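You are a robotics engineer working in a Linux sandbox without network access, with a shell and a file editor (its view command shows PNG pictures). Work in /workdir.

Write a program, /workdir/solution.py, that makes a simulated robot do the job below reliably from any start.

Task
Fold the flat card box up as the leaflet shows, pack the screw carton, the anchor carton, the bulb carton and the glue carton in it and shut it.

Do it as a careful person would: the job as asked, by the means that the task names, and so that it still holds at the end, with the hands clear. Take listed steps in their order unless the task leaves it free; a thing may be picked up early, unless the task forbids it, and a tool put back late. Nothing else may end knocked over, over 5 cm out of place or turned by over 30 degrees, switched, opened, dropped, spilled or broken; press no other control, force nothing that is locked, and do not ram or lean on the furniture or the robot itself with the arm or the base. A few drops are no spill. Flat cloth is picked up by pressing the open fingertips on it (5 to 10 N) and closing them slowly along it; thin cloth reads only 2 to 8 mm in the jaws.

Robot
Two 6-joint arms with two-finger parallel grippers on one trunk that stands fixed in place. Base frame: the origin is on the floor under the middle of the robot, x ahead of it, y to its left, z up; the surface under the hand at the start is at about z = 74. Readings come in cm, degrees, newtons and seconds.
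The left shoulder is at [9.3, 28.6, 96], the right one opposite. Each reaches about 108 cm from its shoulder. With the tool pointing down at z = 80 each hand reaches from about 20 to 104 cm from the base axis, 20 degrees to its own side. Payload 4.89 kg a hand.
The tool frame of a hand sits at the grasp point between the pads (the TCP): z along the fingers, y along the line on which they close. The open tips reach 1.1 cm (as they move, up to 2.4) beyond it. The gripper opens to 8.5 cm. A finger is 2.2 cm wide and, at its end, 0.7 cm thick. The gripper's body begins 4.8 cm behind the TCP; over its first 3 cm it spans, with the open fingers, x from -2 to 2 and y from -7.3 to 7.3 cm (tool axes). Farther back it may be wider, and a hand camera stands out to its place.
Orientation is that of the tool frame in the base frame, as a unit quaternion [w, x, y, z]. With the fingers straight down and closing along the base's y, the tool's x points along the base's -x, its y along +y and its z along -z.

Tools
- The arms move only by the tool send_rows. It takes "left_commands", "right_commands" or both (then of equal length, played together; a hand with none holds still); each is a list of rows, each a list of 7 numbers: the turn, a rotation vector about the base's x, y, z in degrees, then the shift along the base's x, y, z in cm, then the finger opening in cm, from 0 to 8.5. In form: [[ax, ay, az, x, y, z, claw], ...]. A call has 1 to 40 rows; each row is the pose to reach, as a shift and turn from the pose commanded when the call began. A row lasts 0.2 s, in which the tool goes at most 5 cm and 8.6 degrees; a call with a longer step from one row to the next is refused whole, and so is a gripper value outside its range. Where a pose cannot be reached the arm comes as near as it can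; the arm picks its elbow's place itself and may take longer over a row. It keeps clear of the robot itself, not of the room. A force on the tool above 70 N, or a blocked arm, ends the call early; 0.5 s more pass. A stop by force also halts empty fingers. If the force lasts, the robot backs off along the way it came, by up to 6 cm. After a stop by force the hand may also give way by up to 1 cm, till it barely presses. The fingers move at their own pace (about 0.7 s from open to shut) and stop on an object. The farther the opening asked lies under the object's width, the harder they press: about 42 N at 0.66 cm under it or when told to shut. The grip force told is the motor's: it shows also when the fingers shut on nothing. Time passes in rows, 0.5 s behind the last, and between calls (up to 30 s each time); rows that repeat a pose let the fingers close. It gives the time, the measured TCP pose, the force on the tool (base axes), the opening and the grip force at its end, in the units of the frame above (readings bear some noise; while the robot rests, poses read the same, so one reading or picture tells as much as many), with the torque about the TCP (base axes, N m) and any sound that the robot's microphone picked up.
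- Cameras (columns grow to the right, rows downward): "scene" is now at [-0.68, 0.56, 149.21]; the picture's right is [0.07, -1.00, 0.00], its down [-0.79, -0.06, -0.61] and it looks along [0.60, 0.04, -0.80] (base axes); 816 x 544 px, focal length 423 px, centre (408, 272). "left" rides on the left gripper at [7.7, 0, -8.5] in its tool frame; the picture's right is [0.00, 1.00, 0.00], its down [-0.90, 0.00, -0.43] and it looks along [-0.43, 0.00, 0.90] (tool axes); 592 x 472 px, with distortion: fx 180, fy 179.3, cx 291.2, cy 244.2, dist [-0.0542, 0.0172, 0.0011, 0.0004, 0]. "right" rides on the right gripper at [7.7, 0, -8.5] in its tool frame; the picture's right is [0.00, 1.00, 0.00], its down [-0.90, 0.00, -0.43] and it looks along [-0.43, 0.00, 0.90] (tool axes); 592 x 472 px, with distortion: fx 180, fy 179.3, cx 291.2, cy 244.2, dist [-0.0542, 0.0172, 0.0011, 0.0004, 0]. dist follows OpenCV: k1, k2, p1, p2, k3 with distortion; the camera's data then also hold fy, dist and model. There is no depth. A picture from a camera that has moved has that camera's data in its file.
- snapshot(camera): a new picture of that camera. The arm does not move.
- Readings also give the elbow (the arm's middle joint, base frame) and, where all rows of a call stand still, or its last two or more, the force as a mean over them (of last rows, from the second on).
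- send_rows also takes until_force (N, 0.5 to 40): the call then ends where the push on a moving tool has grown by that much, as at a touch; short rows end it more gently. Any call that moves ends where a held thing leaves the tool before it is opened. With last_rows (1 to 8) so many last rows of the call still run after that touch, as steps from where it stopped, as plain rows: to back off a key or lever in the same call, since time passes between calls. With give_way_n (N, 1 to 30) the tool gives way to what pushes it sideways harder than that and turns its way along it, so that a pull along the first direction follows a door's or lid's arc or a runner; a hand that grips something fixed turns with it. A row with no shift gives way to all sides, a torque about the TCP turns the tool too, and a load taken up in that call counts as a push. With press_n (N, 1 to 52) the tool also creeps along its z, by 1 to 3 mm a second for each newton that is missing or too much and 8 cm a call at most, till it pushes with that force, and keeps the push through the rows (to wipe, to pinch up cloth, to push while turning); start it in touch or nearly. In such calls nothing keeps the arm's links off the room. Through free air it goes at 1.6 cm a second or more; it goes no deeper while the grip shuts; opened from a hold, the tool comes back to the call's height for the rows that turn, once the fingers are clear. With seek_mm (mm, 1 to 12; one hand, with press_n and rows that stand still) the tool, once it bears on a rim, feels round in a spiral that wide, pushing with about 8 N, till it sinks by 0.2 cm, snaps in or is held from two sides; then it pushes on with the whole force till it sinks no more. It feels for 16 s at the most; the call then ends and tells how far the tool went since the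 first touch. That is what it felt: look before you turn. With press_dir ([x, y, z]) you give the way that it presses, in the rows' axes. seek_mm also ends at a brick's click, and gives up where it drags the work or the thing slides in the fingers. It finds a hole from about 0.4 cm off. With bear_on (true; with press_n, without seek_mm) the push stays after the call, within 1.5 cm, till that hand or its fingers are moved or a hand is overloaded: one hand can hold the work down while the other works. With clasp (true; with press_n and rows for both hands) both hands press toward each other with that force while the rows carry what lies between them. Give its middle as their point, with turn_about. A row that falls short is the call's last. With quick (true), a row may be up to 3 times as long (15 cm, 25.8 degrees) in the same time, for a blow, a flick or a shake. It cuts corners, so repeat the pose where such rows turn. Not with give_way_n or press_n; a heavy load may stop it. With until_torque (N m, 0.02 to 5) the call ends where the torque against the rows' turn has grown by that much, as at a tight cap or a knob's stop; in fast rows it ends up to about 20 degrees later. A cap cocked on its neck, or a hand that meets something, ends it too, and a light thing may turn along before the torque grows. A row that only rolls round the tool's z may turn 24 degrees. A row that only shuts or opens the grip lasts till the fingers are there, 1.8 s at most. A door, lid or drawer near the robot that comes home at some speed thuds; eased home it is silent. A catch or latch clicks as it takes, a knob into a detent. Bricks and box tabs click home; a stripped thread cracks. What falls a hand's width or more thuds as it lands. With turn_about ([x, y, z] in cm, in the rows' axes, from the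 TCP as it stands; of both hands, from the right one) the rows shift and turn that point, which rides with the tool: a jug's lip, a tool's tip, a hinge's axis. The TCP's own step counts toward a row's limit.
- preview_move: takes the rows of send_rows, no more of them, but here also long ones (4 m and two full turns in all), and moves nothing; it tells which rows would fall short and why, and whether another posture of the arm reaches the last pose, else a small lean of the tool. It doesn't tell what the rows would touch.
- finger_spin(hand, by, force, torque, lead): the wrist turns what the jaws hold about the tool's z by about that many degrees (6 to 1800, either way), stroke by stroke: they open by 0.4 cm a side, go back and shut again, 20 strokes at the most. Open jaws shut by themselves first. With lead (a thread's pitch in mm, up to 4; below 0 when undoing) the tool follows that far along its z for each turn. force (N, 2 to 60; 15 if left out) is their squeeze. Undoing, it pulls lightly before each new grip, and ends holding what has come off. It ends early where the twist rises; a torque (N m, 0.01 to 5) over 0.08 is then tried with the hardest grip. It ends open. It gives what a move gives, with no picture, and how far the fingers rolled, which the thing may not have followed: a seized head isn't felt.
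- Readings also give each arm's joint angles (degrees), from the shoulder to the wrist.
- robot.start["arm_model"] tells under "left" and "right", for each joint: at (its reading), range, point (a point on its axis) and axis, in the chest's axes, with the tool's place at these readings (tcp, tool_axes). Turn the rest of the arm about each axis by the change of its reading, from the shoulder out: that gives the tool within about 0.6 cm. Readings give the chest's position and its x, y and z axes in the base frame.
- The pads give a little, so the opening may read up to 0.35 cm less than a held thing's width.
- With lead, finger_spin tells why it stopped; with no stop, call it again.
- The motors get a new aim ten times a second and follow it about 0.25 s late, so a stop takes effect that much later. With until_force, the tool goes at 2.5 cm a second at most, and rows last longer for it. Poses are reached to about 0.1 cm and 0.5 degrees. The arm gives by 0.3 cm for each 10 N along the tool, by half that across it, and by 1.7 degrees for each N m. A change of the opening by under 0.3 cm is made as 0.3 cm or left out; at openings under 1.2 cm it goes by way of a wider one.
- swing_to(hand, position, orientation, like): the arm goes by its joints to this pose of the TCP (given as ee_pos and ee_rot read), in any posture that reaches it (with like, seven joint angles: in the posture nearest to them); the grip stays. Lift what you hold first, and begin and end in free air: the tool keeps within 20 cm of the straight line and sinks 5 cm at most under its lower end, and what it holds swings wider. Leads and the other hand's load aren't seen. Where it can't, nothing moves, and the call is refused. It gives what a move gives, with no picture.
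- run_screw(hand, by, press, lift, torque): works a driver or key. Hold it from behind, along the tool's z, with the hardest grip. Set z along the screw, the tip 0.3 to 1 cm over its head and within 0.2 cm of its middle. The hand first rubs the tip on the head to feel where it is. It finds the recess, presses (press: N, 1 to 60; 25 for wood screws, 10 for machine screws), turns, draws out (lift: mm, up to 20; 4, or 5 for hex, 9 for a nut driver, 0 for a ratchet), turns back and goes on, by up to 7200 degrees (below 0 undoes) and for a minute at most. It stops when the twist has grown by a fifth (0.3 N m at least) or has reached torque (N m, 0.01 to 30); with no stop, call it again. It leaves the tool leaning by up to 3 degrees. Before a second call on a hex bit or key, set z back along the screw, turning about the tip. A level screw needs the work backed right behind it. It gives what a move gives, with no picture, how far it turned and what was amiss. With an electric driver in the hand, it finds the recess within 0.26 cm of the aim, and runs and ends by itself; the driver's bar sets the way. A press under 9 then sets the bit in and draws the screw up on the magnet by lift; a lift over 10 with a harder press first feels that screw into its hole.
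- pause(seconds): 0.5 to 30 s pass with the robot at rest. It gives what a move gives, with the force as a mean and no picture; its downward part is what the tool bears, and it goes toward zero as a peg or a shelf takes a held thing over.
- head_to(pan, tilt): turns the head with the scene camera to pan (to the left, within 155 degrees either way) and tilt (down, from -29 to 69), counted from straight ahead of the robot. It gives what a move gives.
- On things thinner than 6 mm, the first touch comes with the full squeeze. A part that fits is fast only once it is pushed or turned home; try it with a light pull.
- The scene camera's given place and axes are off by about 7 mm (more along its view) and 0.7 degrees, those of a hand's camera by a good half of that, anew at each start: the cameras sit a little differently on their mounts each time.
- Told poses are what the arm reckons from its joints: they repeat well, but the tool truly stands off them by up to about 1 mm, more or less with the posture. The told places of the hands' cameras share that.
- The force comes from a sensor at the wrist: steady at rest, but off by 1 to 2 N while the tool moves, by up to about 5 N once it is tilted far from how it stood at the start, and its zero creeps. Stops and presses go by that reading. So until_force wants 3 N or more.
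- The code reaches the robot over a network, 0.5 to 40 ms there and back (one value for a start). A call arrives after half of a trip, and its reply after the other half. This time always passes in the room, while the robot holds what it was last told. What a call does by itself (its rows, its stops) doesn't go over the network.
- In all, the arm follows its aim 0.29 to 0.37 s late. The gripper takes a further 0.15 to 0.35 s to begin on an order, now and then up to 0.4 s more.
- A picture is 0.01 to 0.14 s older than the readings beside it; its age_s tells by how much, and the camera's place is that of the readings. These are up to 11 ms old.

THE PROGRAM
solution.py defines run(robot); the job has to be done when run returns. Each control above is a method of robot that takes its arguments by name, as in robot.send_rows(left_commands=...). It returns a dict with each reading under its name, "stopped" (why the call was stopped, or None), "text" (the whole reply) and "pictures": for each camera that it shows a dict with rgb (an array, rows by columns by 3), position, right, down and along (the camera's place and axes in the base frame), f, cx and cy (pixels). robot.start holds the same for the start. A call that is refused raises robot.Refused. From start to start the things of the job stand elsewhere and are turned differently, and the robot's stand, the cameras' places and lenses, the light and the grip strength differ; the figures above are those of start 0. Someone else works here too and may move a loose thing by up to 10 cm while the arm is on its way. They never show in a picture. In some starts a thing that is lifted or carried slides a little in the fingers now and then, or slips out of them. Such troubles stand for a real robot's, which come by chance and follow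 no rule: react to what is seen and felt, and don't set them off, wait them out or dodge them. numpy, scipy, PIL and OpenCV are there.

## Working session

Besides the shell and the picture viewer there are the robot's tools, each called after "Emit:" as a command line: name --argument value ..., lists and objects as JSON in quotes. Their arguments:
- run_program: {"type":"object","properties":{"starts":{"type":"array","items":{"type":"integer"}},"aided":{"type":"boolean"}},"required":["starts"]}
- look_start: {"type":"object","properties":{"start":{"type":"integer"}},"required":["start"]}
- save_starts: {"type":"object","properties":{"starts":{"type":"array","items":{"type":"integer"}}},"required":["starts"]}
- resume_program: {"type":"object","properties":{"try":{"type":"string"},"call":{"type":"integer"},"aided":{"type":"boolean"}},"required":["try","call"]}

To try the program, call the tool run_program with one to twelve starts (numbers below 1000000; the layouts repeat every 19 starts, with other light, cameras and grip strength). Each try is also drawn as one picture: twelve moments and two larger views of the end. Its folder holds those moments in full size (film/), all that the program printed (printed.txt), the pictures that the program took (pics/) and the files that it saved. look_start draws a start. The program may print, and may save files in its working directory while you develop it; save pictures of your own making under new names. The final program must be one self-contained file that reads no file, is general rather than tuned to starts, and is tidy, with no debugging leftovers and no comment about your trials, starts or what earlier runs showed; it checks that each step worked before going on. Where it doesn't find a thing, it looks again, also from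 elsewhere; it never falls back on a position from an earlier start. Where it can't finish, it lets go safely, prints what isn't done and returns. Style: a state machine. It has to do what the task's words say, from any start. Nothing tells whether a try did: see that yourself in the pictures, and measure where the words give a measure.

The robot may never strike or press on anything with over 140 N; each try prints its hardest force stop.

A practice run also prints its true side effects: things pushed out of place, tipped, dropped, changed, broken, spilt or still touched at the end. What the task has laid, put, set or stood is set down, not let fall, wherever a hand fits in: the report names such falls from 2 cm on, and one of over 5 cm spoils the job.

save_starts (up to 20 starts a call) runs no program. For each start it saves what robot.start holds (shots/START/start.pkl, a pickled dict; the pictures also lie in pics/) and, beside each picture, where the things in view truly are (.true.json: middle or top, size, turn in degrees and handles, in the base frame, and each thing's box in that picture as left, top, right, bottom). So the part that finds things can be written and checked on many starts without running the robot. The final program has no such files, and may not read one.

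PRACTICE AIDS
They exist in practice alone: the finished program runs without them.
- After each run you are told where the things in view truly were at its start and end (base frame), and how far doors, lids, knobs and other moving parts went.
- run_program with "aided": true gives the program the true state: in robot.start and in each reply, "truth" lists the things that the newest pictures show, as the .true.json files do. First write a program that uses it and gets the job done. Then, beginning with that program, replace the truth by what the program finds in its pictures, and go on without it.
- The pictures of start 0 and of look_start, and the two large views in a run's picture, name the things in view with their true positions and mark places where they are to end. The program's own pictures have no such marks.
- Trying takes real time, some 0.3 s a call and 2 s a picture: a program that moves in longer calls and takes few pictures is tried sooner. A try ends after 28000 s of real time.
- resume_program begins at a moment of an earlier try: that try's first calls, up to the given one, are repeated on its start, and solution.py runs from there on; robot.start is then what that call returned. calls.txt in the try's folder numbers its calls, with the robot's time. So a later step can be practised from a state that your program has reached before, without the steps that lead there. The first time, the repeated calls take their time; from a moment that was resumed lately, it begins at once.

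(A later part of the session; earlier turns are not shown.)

View /workdir/dev/m.png

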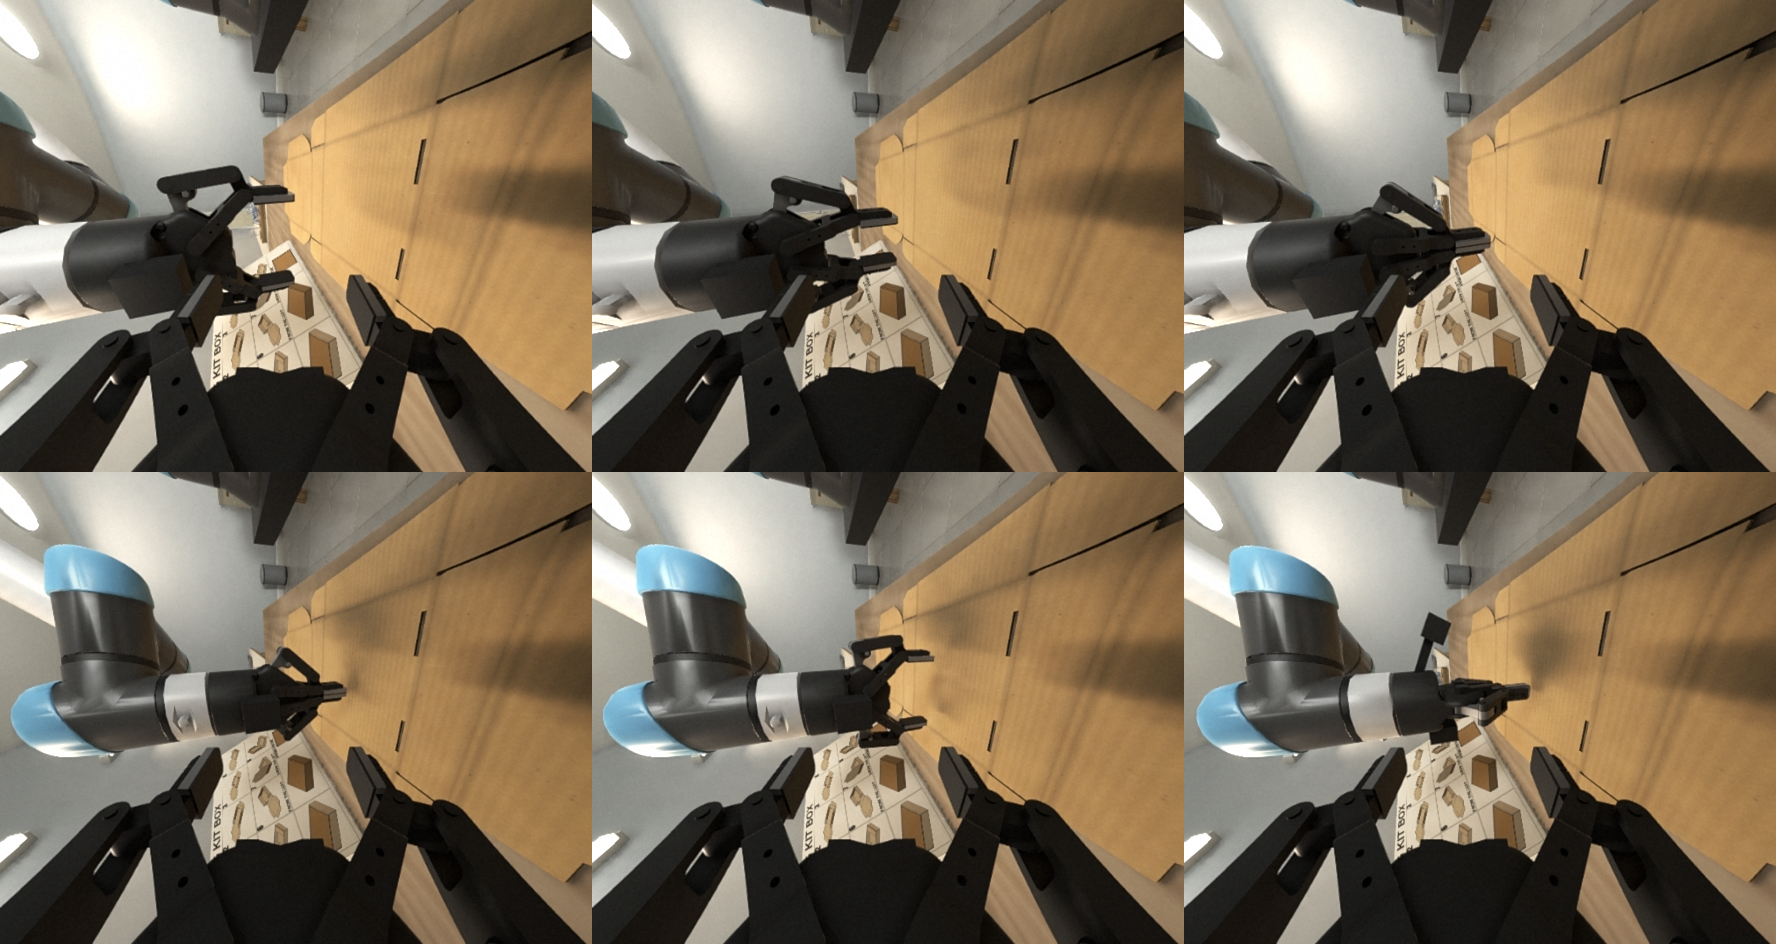

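View /workdir/dev/m2.png

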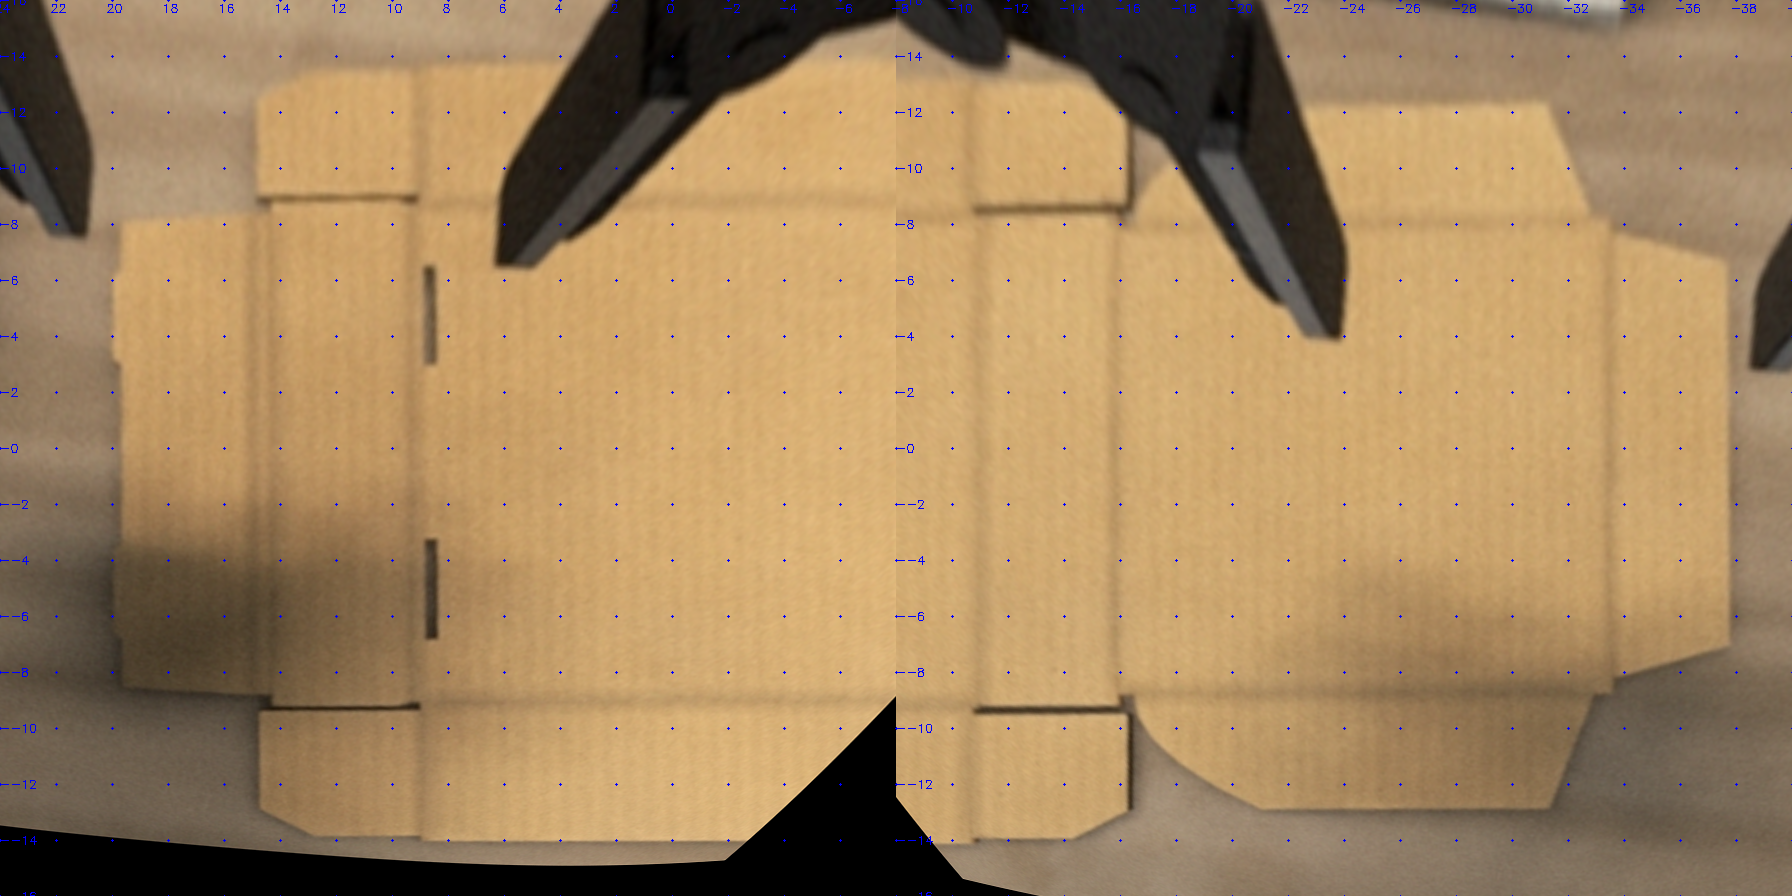

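```bash
cd /workdir; cat > dev/lib0.py <<'E'
import numpy as np, pickle, cv2
from scipy.spatial.transform import Rotation as R
HANDS=('left','right')
def unit(v):
    v=np.asarray(v,float); return v/np.linalg.norm(v)
def ori(z,x):
    z=unit(z); x=np.asarray(x,float); x=unit(x-z*(x@z))
    return R.from_matrix(np.c_[x,np.cross(z,x),z])
def reach(w): return 1.12+np.sqrt(5.749**2-(w/2-0.57)**2)-4.4
def sind(a): return np.sin(np.radians(a))
def cosd(a): return np.cos(np.radians(a))
def rotv(ax,a): return R.from_rotvec(unit(ax)*a,degrees=True)
X,Y,Z=np.eye(3)
SH={'left side':'LS','right side':'RS','left front ear':'LFE','right front ear':'RFE','left back ear':'LBE','right back ear':'RBE','front wall':'FW','wall top':'WT','inner wall':'IW','back wall':'BW','lid':'LID','left lid wing':'LW','right lid wing':'RW','lid flap':'LF'}
class Rig:
    def __init__(s,robot):
        s.robot=robot; s.rep=robot.start; s.cmd={}; s.log=[]
        for h in HANDS: s.cmd[h]=s.meas(h)+(min(8.5,max(0,s.rep[h+'_width'])) if s.rep[h+'_width']>0.15 else 0,)
        s.o=np.zeros(3); s.F=R.identity()
    def meas(s,h):
        q=s.rep[h+'_ee_rot']; return np.array(s.rep[h+'_ee_pos']),R.from_quat([q[1],q[2],q[3],q[0]])
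    def setframe(s,o,yaw): s.o=np.array(o,float); s.F=rotv(Z,yaw)
    def truthframe(s,rep=None):
        T={t['name']:t for t in (rep or s.rep)['truth']}
        b=T['flat card box']; yaw=(b['yaw']+360)%360-180
        M={'left side':(9.15,0),'right side':(-9.15,0),'front wall':(0,9.65),'back wall':(0,-9.65)}
        A=[(0,0)];B=[b['centre'][:2]]
        for k,m in M.items():
            if 'flat card box '+k in T: A.append(m);B.append(T['flat card box '+k]['pivot'][:2])
        A=np.array(A,float);B=np.array(B,float)
        if len(A)>2:
            a=A-A.mean(0);bb=B-B.mean(0); yaw=np.degrees(np.arctan2((a[:,0]*bb[:,1]-a[:,1]*bb[:,0]).sum(),(a*bb).sum()))
        o=B.mean(0)-rotv(Z,yaw).apply([*A.mean(0),0])[:2]
        s.setframe([*o,74.0],yaw); print('frame',s.o.round(2),round(yaw,2))
    def P(s,p,r,w=0,a=(0,0,0)):
        """pose with the point a (tool axes, from the tips' middle) at p (box frame)"""
        r=s.F*r; a=np.array([a[0],a[1],a[2]+reach(w)])
        return (s.o+s.F.apply(np.array(p,float))-r.apply(a),r,w)
    def tip(s,h,a=(0,0,0)):
        p,r=s.meas(h); return s.F.inv().apply(p+r.apply([a[0],a[1],a[2]+reach(s.rep[h+'_width'])])-s.o)
    def force(s,h): return s.F.inv().apply(s.rep[h+'_ft_force'])
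    def go(s,step=3.0,turn=7.0,hold=0,**kw):
        paths={h:kw.pop(h) for h in HANDS if h in kw}
        paths={h:(p if isinstance(p,list) else [p]) for h,p in paths.items()}
        n=max(map(len,paths.values())); rows={h:[] for h in paths}
        for i in range(n):
            seg={h:(p[min(i-1,len(p)-1)] if i else s.cmd[h],p[min(i,len(p)-1)]) for h,p in paths.items()}
            m=max(max(np.linalg.norm(b[0]-a[0])/step,np.degrees((b[1]*a[1].inv()).magnitude())/turn,abs(b[2]-a[2])/min(2.4,2*step)) for a,b in seg.values())
            m=max(1,int(np.ceil(m-1e-6)))
            for h,(a,b) in seg.items():
                rv=(b[1]*a[1].inv()).as_rotvec()
                for k in range(1,m+1):
                    t=k/m; rows[h].append((a[0]+(b[0]-a[0])*t,R.from_rotvec(rv*t)*a[1],a[2]+(b[2]-a[2])*t))
        for h in rows: rows[h]+=[rows[h][-1]]*hold
        N=len(next(iter(rows.values())))
        for i in range(0,N,40):
            args={}
            for h in rows:
                p0,r0,_=s.cmd[h]
                args[h+'_commands']=[[*map(float,(r*r0.inv()).as_rotvec(degrees=True)),*map(float,p-p0),float(np.clip(w,0,8.5))] for p,r,w in rows[h][i:i+40]]
            s.rep=s.robot.send_rows(**args,**kw)
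            extra=[l for l in s.rep['text'].split('\n') if not l.startswith(('clock','left_','right_','chest','head','right joints','left joints'))]
            if (extra or s.rep['stopped']) and 'until_force' not in kw: print('   !',s.rep['clock'],s.rep['stopped'],extra)
            bad=s.rep['stopped'] or 'out of reach' in s.rep['text']
            for h in rows:
                s.cmd[h]=rows[h][i:i+40][-1]
                if bad or 'press_n' in kw: s.cmd[h]=s.meas(h)+(s.cmd[h][2],)
            if bad: return False
        return True
    def rel(s,h,d,w=None):
        p,r,w0=s.cmd[h]; return (p+s.F.apply(np.array(d,float)),r,w0 if w is None else w)
    def say(s,tag,cams=()):
        T={}
        for c in cams:
            rep=s.robot.snapshot(camera=c); s.last=rep
            T.update({t['name']:t for t in rep.get('truth',[])})
        s.T=T
        out=' '.join(f"{v}={T['flat card box '+k]['now']:.0f}" for k,v in SH.items() if 'flat card box '+k in T and abs(T['flat card box '+k]['now'])>0.5)
        b=T.get('flat card box')
        if b: out+=f" box{s.F.inv().apply(np.array(b['centre'])-s.o).round(1)} y{b['yaw']:.0f} t{b['tilt']}"
        f=lambda v,n:'('+','.join(f'{x:.{n}f}' for x in v)+')'
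        print(f"{tag} t={s.rep['clock']}",*[f"{h[0].upper()}{f(s.tip(h),2)}F{f(s.force(h),1)}" for h in HANDS],out)
E
cat > dev/e1.py <<'E'
def run(robot):
    g=Rig(robot); g.truthframe()
    RL=ori([0,-sind(30),-cosd(30)],[0,-1,0])
    RL=rotv(X,-30)*ori([0,0,-1],[0,1,0])
    RR=rotv(Y,-15)*ori([0,0,-1],[-1,0,0])
    g.go(left=g.P((4,6,8),RL),right=g.P((-16,-4,8),RR))
    g.go(left=g.P((4,6,2),RL),right=g.P((-16,-4,2),RR))
    g.say('above')
    g.go(left=g.P((4,6,-1),RL),step=0.15,until_force=6); print(g.rep['text'][-300:],g.rep['stopped'])
    g.say('ltouch')
    g.go(left=g.rel('left',(0,0,0)),hold=2); g.say('lhold')
    g.go(left=g.rel('left',(0,0,-0.3)),hold=2); g.say('lpress')
    g.go(right=g.P((-16,-4,-1),RR),step=0.15,until_force=4)
    g.say('rtouch')
    g.go(right=g.rel('right',(0,0,0.5)),hold=2); g.say('rup'); print(g.cmd['right'][0]-g.meas('right')[0])
    a=(-1.1,0,0)
    RR=ori([0,0,-1],[-1,0,0])
    g.go(right=g.P((-15,-4,0.6),RR,0,a))
    g.go(right=g.P((-15,-4,0.08),RR,0,a),hold=2); g.say('rlow')
    g.go(right=g.P((-13,-4,0.08),RR,0,a),step=0.1,until_force=4); g.say('edge',['right'])
    e=g.tip('right',a); print(e)
    rad=-9.15-e[0]-0.1
    last=0
    for ang in (10,20,35,50):
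        g.go(right=[g.P((-9.15-rad*cosd(t),-4,0.08+rad*sind(t)*0.9),RR,0,a) for t in np.linspace(last,ang,5)],step=0.3,hold=2); last=ang
        g.say(f'arc{ang}',['right'])
    g.go(right=g.rel('right',(-3,0,0)),step=0.5,hold=2); g.say('released',['right'])
    for ang in (70,90,105,120,135):
        d=np.array([-cosd(ang),0,sind(ang)]); n=np.array([-sind(ang),0,-cosd(ang)])
        p=np.array([-9.15,-4,0.15])+3.5*d+0.15*n
        r=rotv(Y,-max(0,95-ang))*RR
        g.go(right=[g.P((-15,-4,1.5),r,0,a),g.P((-12,-4,2.5),r,0,a),g.P(p,r,0,a)],step=0.6,hold=2); g.say(f'push{ang}',['right'])
        g.go(right=[g.P((-10,-4,3.5),r,0,a),g.P((-15,-4,3),r,0,a)],step=0.8,hold=2); g.say('released',['right'])
    g.rep=robot.pause(seconds=20); g.say('later',['right','scene'])
E
cat dev/lib0.py dev/e1.py > solution.py
```

```text
(no output)
```

Emit:
run_program --starts '[0]' --aided true

```text
start 0: the program ran to its end; ended at 89 s after 44 calls; force stops 0; side effects: kit box is still touched; picture: runs/004_start0/film.png
truly, at the start (base frame, cm): flat card box middle [48.1, -4.9, 74.1], turned -175.0 degrees; screw carton middle [75.0, 27.9, 75.9], turned -90.0 degrees; flat card box inside top [48.2, -5.1, 74.3], turned -175.0 degrees; anchor carton middle [67.9, 27.5, 75.9], turned -87.0 degrees; bulb carton middle [60.7, 27.1, 76.2], turned -84.0 degrees; glue carton middle [53.5, 26.7, 75.8], turned -90.0 degrees; flat card box left side middle [59.8, -4.0, 74.1], turned to 0.0 degrees (shut 90.0, open 0.0); flat card box left back ear middle [60.8, -16.1, 74.1], turned to 0.0 degrees (shut 90.0, open 0.0); flat card box back wall middle [49.2, -17.1, 74.1], turned to -0.0 degrees (shut 90.0, open 0.0); box leaflet middle [78.6, -17.1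, 87.3], turned -96.0 degrees; flat card box left front ear middle [58.8, 8.2, 74.1], turned to -0.0 degrees (shut 90.0, open 0.0); flat card box front wall middle [47.1, 7.2, 74.1], turned to -0.0 degrees (shut 90.0, open 0.0); flat card box left lid wing middle [60.8, -28.3, 74.1], turned to 0.0 degrees (shut 90.0, open 0.0); flat card box right side middle [36.5, -5.9, 74.1], turned to 0.0 degrees (shut 90.0, open 0.0); flat card box right back ear middle [37.5, -18.0, 74.1], turned to 0.0 degrees (shut 90.0, open 0.0); flat card box lid middle [50.1, -28.8, 74.1], turned to 0.0 degrees (shut 90.0, open 0.0)
truly, at the end (base frame, cm): flat card box middle [49.5, -4.9, 74.1], turned -175.0 degrees; screw carton middle [75.0, 27.9, 75.9], turned -90.0 degrees; flat card box inside top [49.5, -5.1, 74.3], turned -175.0 degrees; anchor carton middle [67.9, 27.5, 75.9], turned -87.0 degrees; bulb carton middle [60.7, 27.1, 76.2], turned -84.0 degrees; glue carton middle [53.5, 26.7, 75.8], turned -90.0 degrees; flat card box front wall middle [48.4, 7.3, 74.2], turned to 0.0 degrees (shut 90.0, open 0.0); flat card box right side middle [37.9, -5.9, 74.2], turned to 0.2 degrees (shut 90.0, open 0.0); flat card box wall top middle [48.2, 10.2, 74.2], turned to -0.0 degrees (shut 90.0, open 0.0); flat card box left front ear middle [60.1, 8.4, 74.2], turned to 0.0 degrees (shut 90.0, open 0.0); flat card box inner wall middle [47.9, 13.0, 74.2], turned to -0.0 degrees (shut 90.0, open 0.0); flat card box right back ear middle [39.0, -18.1, 74.2], turned to 0.0 degrees (shut 90.0, open 0.0); flat card box left side middle [61.2, -3.8, 74.1], turned to -0.0 degrees (shut 90.0, open 0.0); flat card box right front ear middle [36.8, 6.3, 74.2], turned to 0.0 degrees (shut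 90.0, open 0.0); flat card box back wall middle [50.6, -17.1, 74.1], turned to -0.0 degrees (shut 90.0, open 0.0); flat card box left back ear middle [62.3, -16.0, 74.1], turned to -0.0 degrees (shut 90.0, open 0.0)
truly, parts that move: flat card box left side turns from 90 (shut) to 0 (open) degrees: 0 at the start, 0 to 0 on the way, -0 at the end; flat card box left back ear turns from 90 (shut) to 0 (open) degrees: 0 at the start, 0 to 0 on the way, -0 at the end; flat card box back wall turns from 90 (shut) to 0 (open) degrees: -0 at the start, -0 to -0 on the way, -0 at the end; flat card box left front ear turns from 90 (shut) to 0 (open) degrees: -0 at the start, -0 to -0 on the way, 0 at the end; flat card box front wall turns from 90 (shut) to 0 (open) degrees: -0 at the start, -0 to -0 on the way, 0 at the end; flat card box left lid wing turns from 90 (shut) to 0 (open) degrees: 0 at the start, 0 to 0 on the way, 0 at the end; flat card box right side turns from 90 (shut) to 0 (open) degrees: 0 at the start, 0 to 0.2 on the way, 0.2 at the end; flat card box right back ear turns from 90 (shut) to 0 (open) degrees: 0 at the start, 0 to 0 on the way, 0 at the end
6 L(3.97,5.99,0.76)F(0.2,2.1,0.1) R(-16.04,-3.98,1.99)F(-1.2,-0.8,-0.7) 
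lhold t=8.8 L(3.97,5.99,0.76)F(0.5,2.0,0.2) R(-16.04,-3.98,1.99)F(-1.4,-0.8,-0.5) 
lpress t=10.1 L(3.98,5.98,0.74)F(-1.4,2.7,6.7) R(-16.06,-3.99,2.00)F(-1.2,-0.5,-0.6) 
rtouch t=13.6 L(3.98,6.01,0.76)F(0.2,2.7,0.5) R(-16.08,-3.99,0.05)F(-1.0,-0.5,-0.2) 
rup t=14.8 L(3.97,6.00,0.76)F(-0.1,2.6,0.2) R(-15.99,-4.00,0.59)F(-1.1,-1.0,-1.5) 
[-0.09  0.   -0.04]
rlow t=17.3 L(3.96,5.99,0.76)F(-0.1,2.5,0.2) R(-16.07,-3.99,0.13)F(-0.1,-0.1,0.3) 
edge t=21.9 L(3.98,6.00,0.76)F(0.3,2.8,0.5) R(-14.08,-4.02,0.12)F(-1.1,0.4,-0.4)  box[ 1.3 -0.1  0.2] y-175 t0
[-12.97812188  -4.01934611   0.11952248]
arc10 t=24.0 L(3.97,5.99,0.76)F(-0.0,2.4,0.3) R(-13.90,-4.02,0.62)F(-0.2,0.0,-0.5)  box[ 1.4 -0.1  0.2] y-175 t0
arc20 t=26.0 L(3.97,5.99,0.76)F(-0.1,2.5,0.4) R(-13.71,-4.02,1.22)F(-0.4,-0.2,-0.4)  box[ 1.4 -0.1  0.2] y-175 t0
arc35 t=28.1 L(3.97,5.99,0.76)F(-0.3,2.3,0.4) R(-13.28,-4.03,2.02)F(-0.3,-0.2,-0.5)  box[ 1.4 -0.1  0.2] y-175 t0
arc50 t=30.1 L(3.97,5.99,0.76)F(-0.4,2.5,0.3) R(-12.63,-4.02,2.64)F(-0.3,0.1,-0.7)  box[ 1.4 -0.1  0.2] y-175 t0
released t=32.4 L(3.97,5.99,0.76)F(-0.3,2.5,0.6) R(-15.55,-4.03,2.65)F(0.0,0.1,-0.5)  box[ 1.4 -0.1  0.2] y-175 t0
push70 t=36.0 L(3.96,5.99,0.76)F(-0.3,2.2,0.2) R(-11.40,-4.01,2.93)F(-1.9,-1.3,-1.7)  box[ 1.4 -0.1  0.1] y-175 t0
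released t=38.7 L(3.96,5.99,0.76)F(-0.4,2.6,0.5) R(-15.93,-4.02,2.53)F(-1.3,-1.0,-1.6)  box[ 1.4 -0.1  0.1] y-175 t0
push90 t=42.5 L(3.97,5.99,0.76)F(-0.1,2.4,0.4) R(-10.37,-4.05,3.50)F(-1.0,-0.4,-0.8)  box[ 1.4 -0.1  0.2] y-175 t0
released t=45.2 L(3.97,5.99,0.76)F(-0.1,2.6,0.7) R(-16.03,-4.00,2.93)F(-0.4,0.0,-1.0)  box[ 1.4 -0.1  0.2] y-175 t0
push105 t=49.4 L(3.96,5.99,0.76)F(-0.3,2.2,0.5) R(-9.44,-4.06,3.60)F(-0.3,0.3,-0.1)  box[ 1.4 -0.1  0.1] y-175 t0
released t=52.5 L(3.97,5.99,0.76)F(-0.4,2.5,0.3) R(-16.05,-3.99,3.01)F(-0.3,-0.2,-0.3)  box[ 1.4 -0.1  0.1] y-175 t0
push120 t=56.9 L(3.96,5.99,0.76)F(-0.3,2.7,0.2) R(-8.54,-4.08,3.24)F(-0.4,-0.2,-0.4)  box[ 1.4 -0.1  0.1] y-175 t0
released t=60.1 L(3.97,5.99,0.76)F(-0.1,2.4,0.4) R(-16.07,-3.97,2.95)F(0.1,-0.2,-0.1)  box[ 1.4 -0.1  0.1] y-175 t0
push135 t=64.8 L(3.96,5.99,0.76)F(-0.6,2.6,0.3) R(-7.83,-3.99,2.70)F(-0.1,-0.1,-0.7)  box[ 1.4 -0.1  0.1] y-175 t0
released t=68.2 L(3.97,5.99,0.76)F(-0.2,2.5,0.5) R(-16.03,-4.00,2.99)F(0.4,0.2,-0.3)  box[ 1.4 -0.1  0.1] y-175 t0
later t=88.8 L(3.97,5.99,0.76)F(0.0,2.5,0.3) R(-16.03,-4.00,2.99)F(0.5,0.1,-0.5)  box[ 1.4 -0.1  0.1] y-175 t0
```

```bash
cd /workdir; head -12 runs/004_start0/printed.txt
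python3 - <<'E'
s=open('dev/lib0.py').read()
s=s.replace("HANDS=('left','right')","HANDS=('left','right')\ndef print(*a):\n    with open('log.txt','a') as f: f.write(' '.join(map(str,a))+'\\n')\n")
open('dev/lib0.py','w').write(s)
s=open('dev/e1.py').read()
s=s.replace("g.go(left=g.rel('left',(0,0,-0.3)),hold=2)","g.go(left=g.rel('left',(0,0,0)),hold=6,press_n=20,bear_on=True,press_dir=[0,0,-1])")
s=s.replace("; print(g.rep['text'][-300:],g.rep['stopped'])","")
open('dev/e1.py','w').write(s)
E
cat dev/lib0.py dev/e1.py > solution.py
cat > dev/L <<'E'
#!/bin/bash
d=$(ls -d /workdir/runs/* | tail -1); echo $d; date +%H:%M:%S; cat $d/log.txt
E
chmod +x dev/L
```

```text
frame [48.12 -4.94 74.  ] 4.71
above t=4.8 L(3.97,5.98,1.98)F(0.3,2.2,-0.4) R(-15.99,-3.98,2.00)F(-0.6,-0.3,-0.5) 
0, -240.0]
chest position: [-0.0, -0.0, 95.99]
chest axes: [[1.0, 0.0, 0.0], [0.0, 1.0, 0.0], [0.0, 0.0, 1.0]]
head pan, tilt: [4.1, 52.7]
stopped in row 11 (left hand): the force on the tool changed by as much as was asked; the commanded pose now lies on the row's line, as far along as the tool got stopped in row 11 (left hand): the force on the tool changed by as much as was asked; the commanded pose now lies on the row's line, as far along as the tool got
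ltouch t=7.6 L(3.97,5.99,0.76)F(0.2,2.1,0.1) R(-16.04,-3.98,1.99)F(-1.2,-0.8,-0.7) 
lhold t=8.8 L(3.97,5.99,0.76)F(0.5,2.0,0.2) R(-16.04,-3.98,1.99)F(-1.4,-0.8,-0.5) 
lpress t=10.1 L(3.98,5.98,0.74)F(-1.4,2.7,6.7) R(-16.06,-3.99,2.00)F(-1.2,-0.5,-0.6) 
rtouch t=13.6 L(3.98,6.01,0.76)F(0.2,2.7,0.5) R(-16.08,-3.99,0.05)F(-1.0,-0.5,-0.2) 
rup t=14.8 L(3.97,6.00,0.76)F(-0.1,2.6,0.2) R(-15.99,-4.00,0.59)F(-1.1,-1.0,-1.5) 
```

Emit:
run_program --starts '[0]' --aided true

```text
start 0: the program ran to its end; ended at 89 s after 44 calls; force stops 0; side effects: kit box is still touched; picture: runs/005_start0/film.png
truly, at the start (base frame, cm): flat card box middle [48.1, -4.9, 74.1], turned -175.0 degrees; screw carton middle [75.0, 27.9, 75.9], turned -90.0 degrees; flat card box inside top [48.2, -5.1, 74.3], turned -175.0 degrees; anchor carton middle [67.9, 27.5, 75.9], turned -87.0 degrees; bulb carton middle [60.7, 27.1, 76.2], turned -84.0 degrees; glue carton middle [53.5, 26.7, 75.8], turned -90.0 degrees; flat card box left side middle [59.8, -4.0, 74.1], turned to 0.0 degrees (shut 90.0, open 0.0); flat card box left back ear middle [60.8, -16.1, 74.1], turned to 0.0 degrees (shut 90.0, open 0.0); flat card box back wall middle [49.2, -17.1, 74.1], turned to -0.0 degrees (shut 90.0, open 0.0); box leaflet middle [78.6, -17.1, 87.3], turned -96.0 degrees; flat card box left front ear middle [58.8, 8.2, 74.1], turned to -0.0 degrees (shut 90.0, open 0.0); flat card box front wall middle [47.1, 7.2, 74.1], turned to -0.0 degrees (shut 90.0, open 0.0); flat card box left lid wing middle [60.8, -28.3, 74.1], turned to 0.0 degrees (shut 90.0, open 0.0); flat card box right side middle [36.5, -5.9, 74.1], turned to 0.0 degrees (shut 90.0, open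 0.0); flat card box right back ear middle [37.5, -18.0, 74.1], turned to 0.0 degrees (shut 90.0, open 0.0); flat card box lid middle [50.1, -28.8, 74.1], turned to 0.0 degrees (shut 90.0, open 0.0)
truly, at the end (base frame, cm): flat card box middle [48.2, -5.0, 74.1], turned -175.0 degrees; screw carton middle [75.0, 27.9, 75.9], turned -90.0 degrees; flat card box inside top [48.2, -5.1, 74.3], turned -175.0 degrees; anchor carton middle [67.9, 27.5, 75.9], turned -87.0 degrees; bulb carton middle [60.7, 27.1, 76.2], turned -84.0 degrees; glue carton middle [53.5, 26.7, 75.8], turned -90.0 degrees; flat card box front wall middle [47.2, 7.2, 74.1], turned to 0.0 degrees (shut 90.0, open 0.0); flat card box right side middle [36.5, -5.9, 74.2], turned to 0.3 degrees (shut 90.0, open 0.0); flat card box wall top middle [47.0, 10.1, 74.2], turned to -0.0 degrees (shut 90.0, open 0.0); flat card box left front ear middle [58.9, 8.2, 74.1], turned to 0.0 degrees (shut 90.0, open 0.0); flat card box right back ear middle [37.6, -18.1, 74.2], turned to 0.0 degrees (shut 90.0, open 0.0); flat card box left side middle [59.9, -4.0, 74.1], turned to 0.0 degrees (shut 90.0, open 0.0); flat card box inner wall middle [46.7, 12.9, 74.2], turned to -0.0 degrees (shut 90.0, open 0.0); flat card box right front ear middle [35.5, 6.3, 74.2], turned to 0.0 degrees (shut 90.0, open 0.0); flat card box back wall middle [49.2, -17.1, 74.1], turned to 0.0 degrees (shut 90.0, open 0.0); flat card box left back ear middle [60.9, -16.1, 74.1], turned to 0.0 degrees (shut 90.0, open 0.0)
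truly, parts that move: flat card box left side turns from 90 (shut) to 0 (open) degrees: 0 at the start, 0 to 0 on the way, 0 at the end; flat card box left back ear turns from 90 (shut) to 0 (open) degrees: 0 at the start, 0 to 0 on the way, 0 at the end; flat card box back wall turns from 90 (shut) to 0 (open) degrees: -0 at the start, -0 to -0 on the way, 0 at the end; flat card box left front ear turns from 90 (shut) to 0 (open) degrees: -0 at the start, -0 to -0 on the way, 0 at the end; flat card box front wall turns from 90 (shut) to 0 (open) degrees: -0 at the start, -0 to -0 on the way, 0 at the end; flat card box left lid wing turns from 90 (shut) to 0 (open) degrees: 0 at the start, 0 to 0 on the way, 0 at the end; flat card box right side turns from 90 (shut) to 0 (open) degrees: 0 at the start, 0 to 0.3 on the way, 0.3 at the end; flat card box right back ear turns from 90 (shut) to 0 (open) degrees: 0 at the start, 0 to 0 on the way, 0 at the end
```

```bash
/workdir/dev/L
```

```text
/workdir/runs/005_start0
05:33:31
frame [48.12 -4.94 74.  ] 4.71
above t=4.7 L(3.97,5.98,1.94)F(0.4,2.0,-0.1) R(-16.01,-3.97,1.98)F(-0.8,-0.5,-0.5) 
ltouch t=7.5 L(3.97,5.97,0.79)F(0.3,2.1,0.1) R(-16.01,-3.97,1.98)F(-1.1,-0.6,-0.6) 
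lhold t=8.7 L(3.97,5.97,0.79)F(0.5,2.2,0.0) R(-16.01,-3.97,1.98)F(-1.3,-0.5,-0.6) 
lpress t=10.8 L(3.97,5.98,0.74)F(-3.7,3.2,19.8) R(-16.03,-3.98,2.00)F(-1.2,-0.4,-0.8) 
rtouch t=14.3 L(3.97,5.98,0.74)F(-3.6,2.9,19.9) R(-16.06,-3.94,0.06)F(-1.0,-0.6,-0.6) 
rup t=15.5 L(3.98,5.98,0.74)F(-3.7,3.2,20.0) R(-16.06,-3.95,0.56)F(-1.5,-0.6,-1.1) 
[0.   0.01 0.  ]
rlow t=18.0 L(3.98,5.98,0.74)F(-3.7,3.0,19.9) R(-16.07,-4.02,0.06)F(-0.1,0.0,-0.2) 
edge t=20.6 L(3.99,5.98,0.74)F(-3.2,2.9,19.9) R(-15.30,-3.99,0.07)F(-0.4,-0.3,-0.2)  box[ 0.1 -0.1  0.1] y-175 t0
[-14.19996277  -3.98933004   0.06942418]
arc10 t=22.6 L(3.99,5.98,0.74)F(-3.3,2.7,19.8) R(-15.08,-4.03,0.86)F(-0.1,0.2,-0.4)  box[ 0.1 -0.1  0.1] y-175 t0
arc20 t=24.7 L(3.99,5.98,0.74)F(-3.2,3.0,19.8) R(-14.90,-4.07,1.63)F(-0.1,0.1,-0.5)  box[ 0.1 -0.1  0.1] y-175 t0
arc35 t=26.9 L(3.99,5.98,0.74)F(-3.9,2.7,19.7) R(-14.26,-4.07,2.64)F(-0.3,0.0,-0.5)  box[ 0.1 -0.1  0.1] y-175 t0
arc50 t=29.8 L(4.00,5.97,0.74)F(-3.7,3.1,19.8) R(-13.44,-4.05,3.54)F(-0.3,-0.3,-0.7)  box[ 0.1 -0.1  0.1] y-175 t0
released t=32.0 L(4.00,5.97,0.74)F(-3.7,3.1,19.8) R(-16.35,-4.00,3.54)F(0.1,-0.2,0.0)  box[ 0.1 -0.1  0.1] y-175 t0
push70 t=35.9 L(4.00,5.97,0.74)F(-3.5,2.9,19.9) R(-11.45,-4.06,2.95)F(-1.9,-1.0,-1.3)  box[ 0.1 -0.1  0.1] y-175 t0
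released t=38.5 L(4.01,5.96,0.74)F(-3.5,2.9,19.8) R(-15.97,-4.11,2.53)F(-1.6,-1.2,-1.4)  box[ 0.1 -0.1  0.1] y-175 t0
push90 t=42.4 L(4.01,5.96,0.74)F(-3.5,2.8,19.8) R(-10.41,-4.02,3.57)F(-0.7,-0.4,-0.6)  box[ 0.1 -0.1  0.1] y-175 t0
released t=45.0 L(4.01,5.96,0.74)F(-3.2,3.2,19.9) R(-16.10,-4.05,2.93)F(-0.0,-0.2,-0.7)  box[ 0.1 -0.1  0.1] y-175 t0
push105 t=49.2 L(4.02,5.96,0.74)F(-3.2,3.0,19.6) R(-9.48,-4.06,3.62)F(-0.6,-0.2,-0.4)  box[ 0.1 -0.1  0.1] y-175 t0
released t=52.3 L(4.02,5.96,0.74)F(-2.8,2.9,19.7) R(-16.10,-4.04,3.02)F(-0.1,-0.1,-0.6)  box[ 0.1 -0.1  0.1] y-175 t0
push120 t=56.8 L(4.02,5.96,0.74)F(-2.7,2.8,19.7) R(-8.64,-4.05,3.23)F(-0.6,-0.1,-0.3)  box[ 0.1 -0.1  0.1] y-175 t0
released t=60.0 L(4.04,5.97,0.74)F(-2.8,2.6,19.8) R(-16.10,-4.01,2.99)F(0.1,-0.2,-0.3)  box[ 0.1 -0.1  0.1] y-175 t0
push135 t=64.6 L(4.04,5.97,0.74)F(-2.7,2.7,19.6) R(-7.90,-4.09,2.72)F(-0.2,-0.1,-0.4)  box[ 0.1 -0.1  0.1] y-175 t0
released t=68.1 L(4.04,5.97,0.74)F(-2.5,2.6,19.7) R(-16.02,-3.99,3.00)F(0.2,-0.0,-0.2)  box[ 0.1 -0.1  0.1] y-175 t0
later t=88.6 L(4.05,5.97,0.74)F(-1.9,2.6,19.5) R(-16.02,-4.00,3.00)F(0.4,-0.1,-0.6)  box[ 0.1 -0.1  0.1] y-175 t0
```

```bash
cd /workdir; cat > dev/e1.py <<'E'
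def run(robot):
    g=Rig(robot); g.truthframe()
    RL=rotv(X,-30)*ori([0,0,-1],[0,1,0])
    RR=ori([0,0,-1],[-1,0,0]); a=(-1.1,0,0)
    g.go(left=g.P((4,6,8),RL),right=g.P((-16,-4,8),RR))
    g.go(left=g.P((4,6,0.9),RL),right=g.P((-14.6,-4,0.08),RR,0,a))
    g.go(left=g.rel('left',(0,0,0)),hold=6,press_n=30,bear_on=True,press_dir=[0,0,-1]); g.say('lpress')
    for pre in (0.25,0.5):
        rad=5.1-pre
        g.go(right=[g.P((-15,-4,0.08),RR,0,a)],hold=1)
        g.go(right=g.P((-9.15-rad,-4,0.05),RR,0,a),step=0.2,hold=2); g.say('edge')
        last=0
        for ang in (8,20,45):
            g.go(right=[g.P((-9.15-rad*cosd(t),-4,0.05+rad*sind(t)*0.9),RR,0,a) for t in np.linspace(last,ang,5)],step=0.3,hold=2); last=ang
            g.say(f'arc{ang}',['right'])
        up=g.T['flat card box right side']['now']
        g.go(right=g.rel('right',(-3,0,0)),step=0.7,hold=2); g.say('released',['right'])
        if up>10: break
    if g.T['flat card box right side']['now']<10: return
    for ang in (70,90,105,120,135):
        d=np.array([-cosd(ang),0,sind(ang)]); n=np.array([-sind(ang),0,-cosd(ang)])
        p=np.array([-9.15,-4,0.15])+3.5*d+0.15*n
        r=rotv(Y,-max(0,95-ang))*RR
        g.go(right=[g.P((-15,-4,1.0),r,0,a),g.P((-12,-4,2.5),r,0,a),g.P(p,r,0,a)],step=1,hold=2); g.say(f'push{ang}',['right'])
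        g.go(right=[g.P((-11,-4,3.5),r,0,a),g.P((-15,-4,3),r,0,a)],step=1.5,hold=2); g.say('released',['right'])
    g.rep=robot.pause(seconds=10); g.say('later',['right','scene'])
E
cat dev/lib0.py dev/e1.py > solution.py
```

```text
(no output)
```

Emit:
run_program --starts '[0]' --aided true

```text
start 0: the program ran to its end; ended at 32 s after 23 calls; force stops 0; side effects: kit box is still touched; picture: runs/006_start0/film.png
truly, at the start (base frame, cm): flat card box middle [48.1, -4.9, 74.1], turned -175.0 degrees; screw carton middle [75.0, 27.9, 75.9], turned -90.0 degrees; flat card box inside top [48.2, -5.1, 74.3], turned -175.0 degrees; anchor carton middle [67.9, 27.5, 75.9], turned -87.0 degrees; bulb carton middle [60.7, 27.1, 76.2], turned -84.0 degrees; glue carton middle [53.5, 26.7, 75.8], turned -90.0 degrees; flat card box left side middle [59.8, -4.0, 74.1], turned to 0.0 degrees (shut 90.0, open 0.0); flat card box left back ear middle [60.8, -16.1, 74.1], turned to 0.0 degrees (shut 90.0, open 0.0); flat card box back wall middle [49.2, -17.1, 74.1], turned to -0.0 degrees (shut 90.0, open 0.0); box leaflet middle [78.6, -17.1, 87.3], turned -96.0 degrees; flat card box left front ear middle [58.8, 8.2, 74.1], turned to -0.0 degrees (shut 90.0, open 0.0); flat card box front wall middle [47.1, 7.2, 74.1], turned to -0.0 degrees (shut 90.0, open 0.0); flat card box left lid wing middle [60.8, -28.3, 74.1], turned to 0.0 degrees (shut 90.0, open 0.0); flat card box right side middle [36.5, -5.9, 74.1], turned to 0.0 degrees (shut 90.0, open 0.0); flat card box right back ear middle [37.5, -18.0, 74.1], turned to 0.0 degrees (shut 90.0, open 0.0); flat card box lid middle [50.1, -28.8, 74.1], turned to 0.0 degrees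 (shut 90.0, open 0.0)
truly, at the end (base frame, cm): flat card box middle [48.3, -5.0, 74.1], turned -175.0 degrees; screw carton middle [75.0, 27.9, 75.9], turned -90.0 degrees; flat card box inside top [48.3, -5.2, 74.3], turned -175.0 degrees; anchor carton middle [67.9, 27.5, 75.9], turned -87.0 degrees; bulb carton middle [60.7, 27.1, 76.2], turned -84.0 degrees; glue carton middle [53.5, 26.7, 75.8], turned -90.0 degrees; flat card box front wall middle [47.2, 7.2, 74.2], turned to 0.0 degrees (shut 90.0, open 0.0); flat card box right side middle [36.6, -6.0, 74.2], turned to 1.2 degrees (shut 90.0, open 0.0); flat card box wall top middle [46.9, 10.1, 74.2], turned to -0.0 degrees (shut 90.0, open 0.0); flat card box left front ear middle [58.9, 8.3, 74.2], turned to 0.0 degrees (shut 90.0, open 0.0); flat card box left side middle [60.0, -3.9, 74.2], turned to 0.0 degrees (shut 90.0, open 0.0); flat card box right back ear middle [37.8, -18.2, 74.2], turned to 0.0 degrees (shut 90.0, open 0.0); flat card box inner wall middle [46.7, 12.9, 74.2], turned to -0.0 degrees (shut 90.0, open 0.0); flat card box right front ear middle [35.5, 6.2, 74.2], turned to 0.0 degrees (shut 90.0, open 0.0); flat card box back wall middle [49.4, -17.2, 74.1], turned to 0.0 degrees (shut 90.0, open 0.0); flat card box left back ear middle [61.1, -16.1, 74.2], turned to 0.0 degrees (shut 90.0, open 0.0)
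truly, parts that move: flat card box left side turns from 90 (shut) to 0 (open) degrees: 0 at the start, 0 to 0 on the way, 0 at the end; flat card box left back ear turns from 90 (shut) to 0 (open) degrees: 0 at the start, 0 to 0 on the way, 0 at the end; flat card box back wall turns from 90 (shut) to 0 (open) degrees: -0 at the start, -0 to -0 on the way, 0 at the end; flat card box left front ear turns from 90 (shut) to 0 (open) degrees: -0 at the start, -0 to -0 on the way, 0 at the end; flat card box front wall turns from 90 (shut) to 0 (open) degrees: -0 at the start, -0 to -0 on the way, 0 at the end; flat card box left lid wing turns from 90 (shut) to 0 (open) degrees: 0 at the start, 0 to 0 on the way, 0 at the end; flat card box right side turns from 90 (shut) to 0 (open) degrees: 0 at the start, 0 to 1.3 on the way, 1.2 at the end; flat card box right back ear turns from 90 (shut) to 0 (open) degrees: 0 at the start, 0 to 0 on the way, 0 at the end
```

```bash
/workdir/dev/L
```

```text
/workdir/runs/006_start0
05:35:08
frame [48.12 -4.94 74.  ] 4.71
lpress t=7.1 L(3.98,5.98,0.72)F(-6.7,4.4,29.3) R(-15.73,-4.00,0.12)F(-0.4,-0.1,0.2) 
edge t=10.4 L(3.99,5.98,0.72)F(-6.1,4.1,29.1) R(-15.26,-4.00,0.06)F(-3.9,0.4,-0.4) 
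arc8 t=12.4 L(4.00,5.98,0.72)F(-6.0,4.2,29.1) R(-15.09,-4.03,0.65)F(0.1,-0.0,-0.1) RS=1 box[ 0.1 -0.1  0.1] y-175 t0
arc20 t=14.5 L(4.01,5.98,0.72)F(-5.9,4.2,29.1) R(-14.86,-4.01,1.52)F(-0.2,0.2,0.1) RS=1 box[ 0.1 -0.1  0.1] y-175 t0
arc45 t=17.3 L(4.01,5.97,0.72)F(-5.8,4.0,29.2) R(-13.68,-4.02,3.18)F(-0.1,0.0,-0.1) RS=1 box[ 0.1 -0.1  0.1] y-175 t0
released t=19.4 L(4.02,5.97,0.72)F(-6.0,4.0,28.9) R(-16.68,-3.98,3.18)F(-0.1,0.0,-0.2) RS=1 box[ 0.1 -0.1  0.1] y-175 t0
edge t=23.0 L(4.08,5.96,0.73)F(-4.2,3.6,28.4) R(-15.18,-4.05,0.03)F(-6.3,-1.1,0.2) 
arc8 t=25.1 L(4.10,5.96,0.73)F(-3.9,3.6,28.5) R(-14.84,-4.05,0.62)F(0.1,-0.0,-0.9) RS=1 box[ 0.2 -0.1  0.1] y-175 t0
arc20 t=27.1 L(4.10,5.96,0.73)F(-3.8,3.6,28.6) R(-14.58,-4.04,1.46)F(-0.4,0.2,-0.7) RS=1 box[ 0.2 -0.1  0.1] y-175 t0
arc45 t=30.0 L(4.10,5.96,0.73)F(-3.7,3.5,28.5) R(-13.54,-4.05,2.98)F(-0.5,-0.3,-0.7) RS=1 box[ 0.2 -0.1  0.1] y-175 t0
released t=32.0 L(4.10,5.96,0.73)F(-3.8,3.6,28.5) R(-16.54,-3.98,3.00)F(0.1,-0.2,-0.2) RS=1 box[ 0.2 -0.1  0.1] y-175 t0
```

```bash
cd /workdir; cat > dev/e1.py <<'E'
def run(robot):
    g=Rig(robot); g.truthframe()
    RL=rotv(X,-30)*ori([0,0,-1],[0,1,0])
    RR=ori([0,0,-1],[-1,0,0]); a=(-1.1,0,0)
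    g.go(left=g.P((6,1,8),RL),right=g.P((-16,-4,8),RR))
    g.go(left=g.P((6,1,0.9),RL),right=g.P((-15,-2,1),RR,0,a))
    g.go(left=g.rel('left',(0,0,0)),hold=6,press_n=40,bear_on=True,press_dir=[0,0,-1]); g.say('lpress')
    RP=rotv(Y,-8)*ori([0,0,-1],[0,-1,0])   # tool y = z x x
    sy=np.sign(-RP.apply(Y)[0])
    for r,w,an,pre in ((RP,6,(0,sy*3,0),0.5),(RP,6,(0,sy*3,0),1.0),(RR,0,a,0.9)):
        z0=0.12 if w else 0.02
        rad=5.1-pre
        g.go(right=[g.P((-15,-2,2),r,w,an),g.P((-15,-2,z0),r,w,an)],hold=2); g.say('low')
        g.go(right=g.P((-9.15-rad,-2,z0),r,w,an),step=0.2,hold=2); g.say('edge'); print(g.rep['right_width'],g.tip('right',an))
        last=0
        for ang in (2,4,8,20,40):
            g.go(right=[g.P((-9.15-rad*cosd(t),-2,z0+rad*sind(t)*0.9),r,w,an) for t in np.linspace(last,ang,6)],step=0.3,hold=2); last=ang
            g.say(f'arc{ang}',['right'] if ang>4 else [])
            if ang>4 and g.T['flat card box right side']['now']<3: break
        up=g.T['flat card box right side']['now']
        g.go(right=g.rel('right',(-2.3,0,0)),step=0.7,hold=2); g.say('released',['right'])
        if up>10: break
    if g.T['flat card box right side']['now']<10: return
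    g.go(right=[g.rel('right',(0,0,3)),g.P((-17,-4,6),RR,0,a)])
    for ang in (70,90,105,120,135):
        d=np.array([-cosd(ang),0,sind(ang)]); n=np.array([-sind(ang),0,-cosd(ang)])
        p=np.array([-9.15,-4,0.15])+3.5*d+0.15*n
        r=rotv(Y,-max(0,95-ang))*RR
        g.go(right=[g.P((-15,-4,2.0),r,0,a),g.P((-12,-4,2.5),r,0,a),g.P(p,r,0,a)],step=1,hold=2); g.say(f'push{ang}',['right'])
        g.go(right=[g.P((-11,-4,3.5),r,0,a),g.P((-15,-4,3),r,0,a)],step=1.5,hold=2); g.say('released',['right'])
    g.rep=robot.pause(seconds=10); g.say('later',['right','scene'])
E
cat dev/lib0.py dev/e1.py > solution.py
```

```text
(no output)
```

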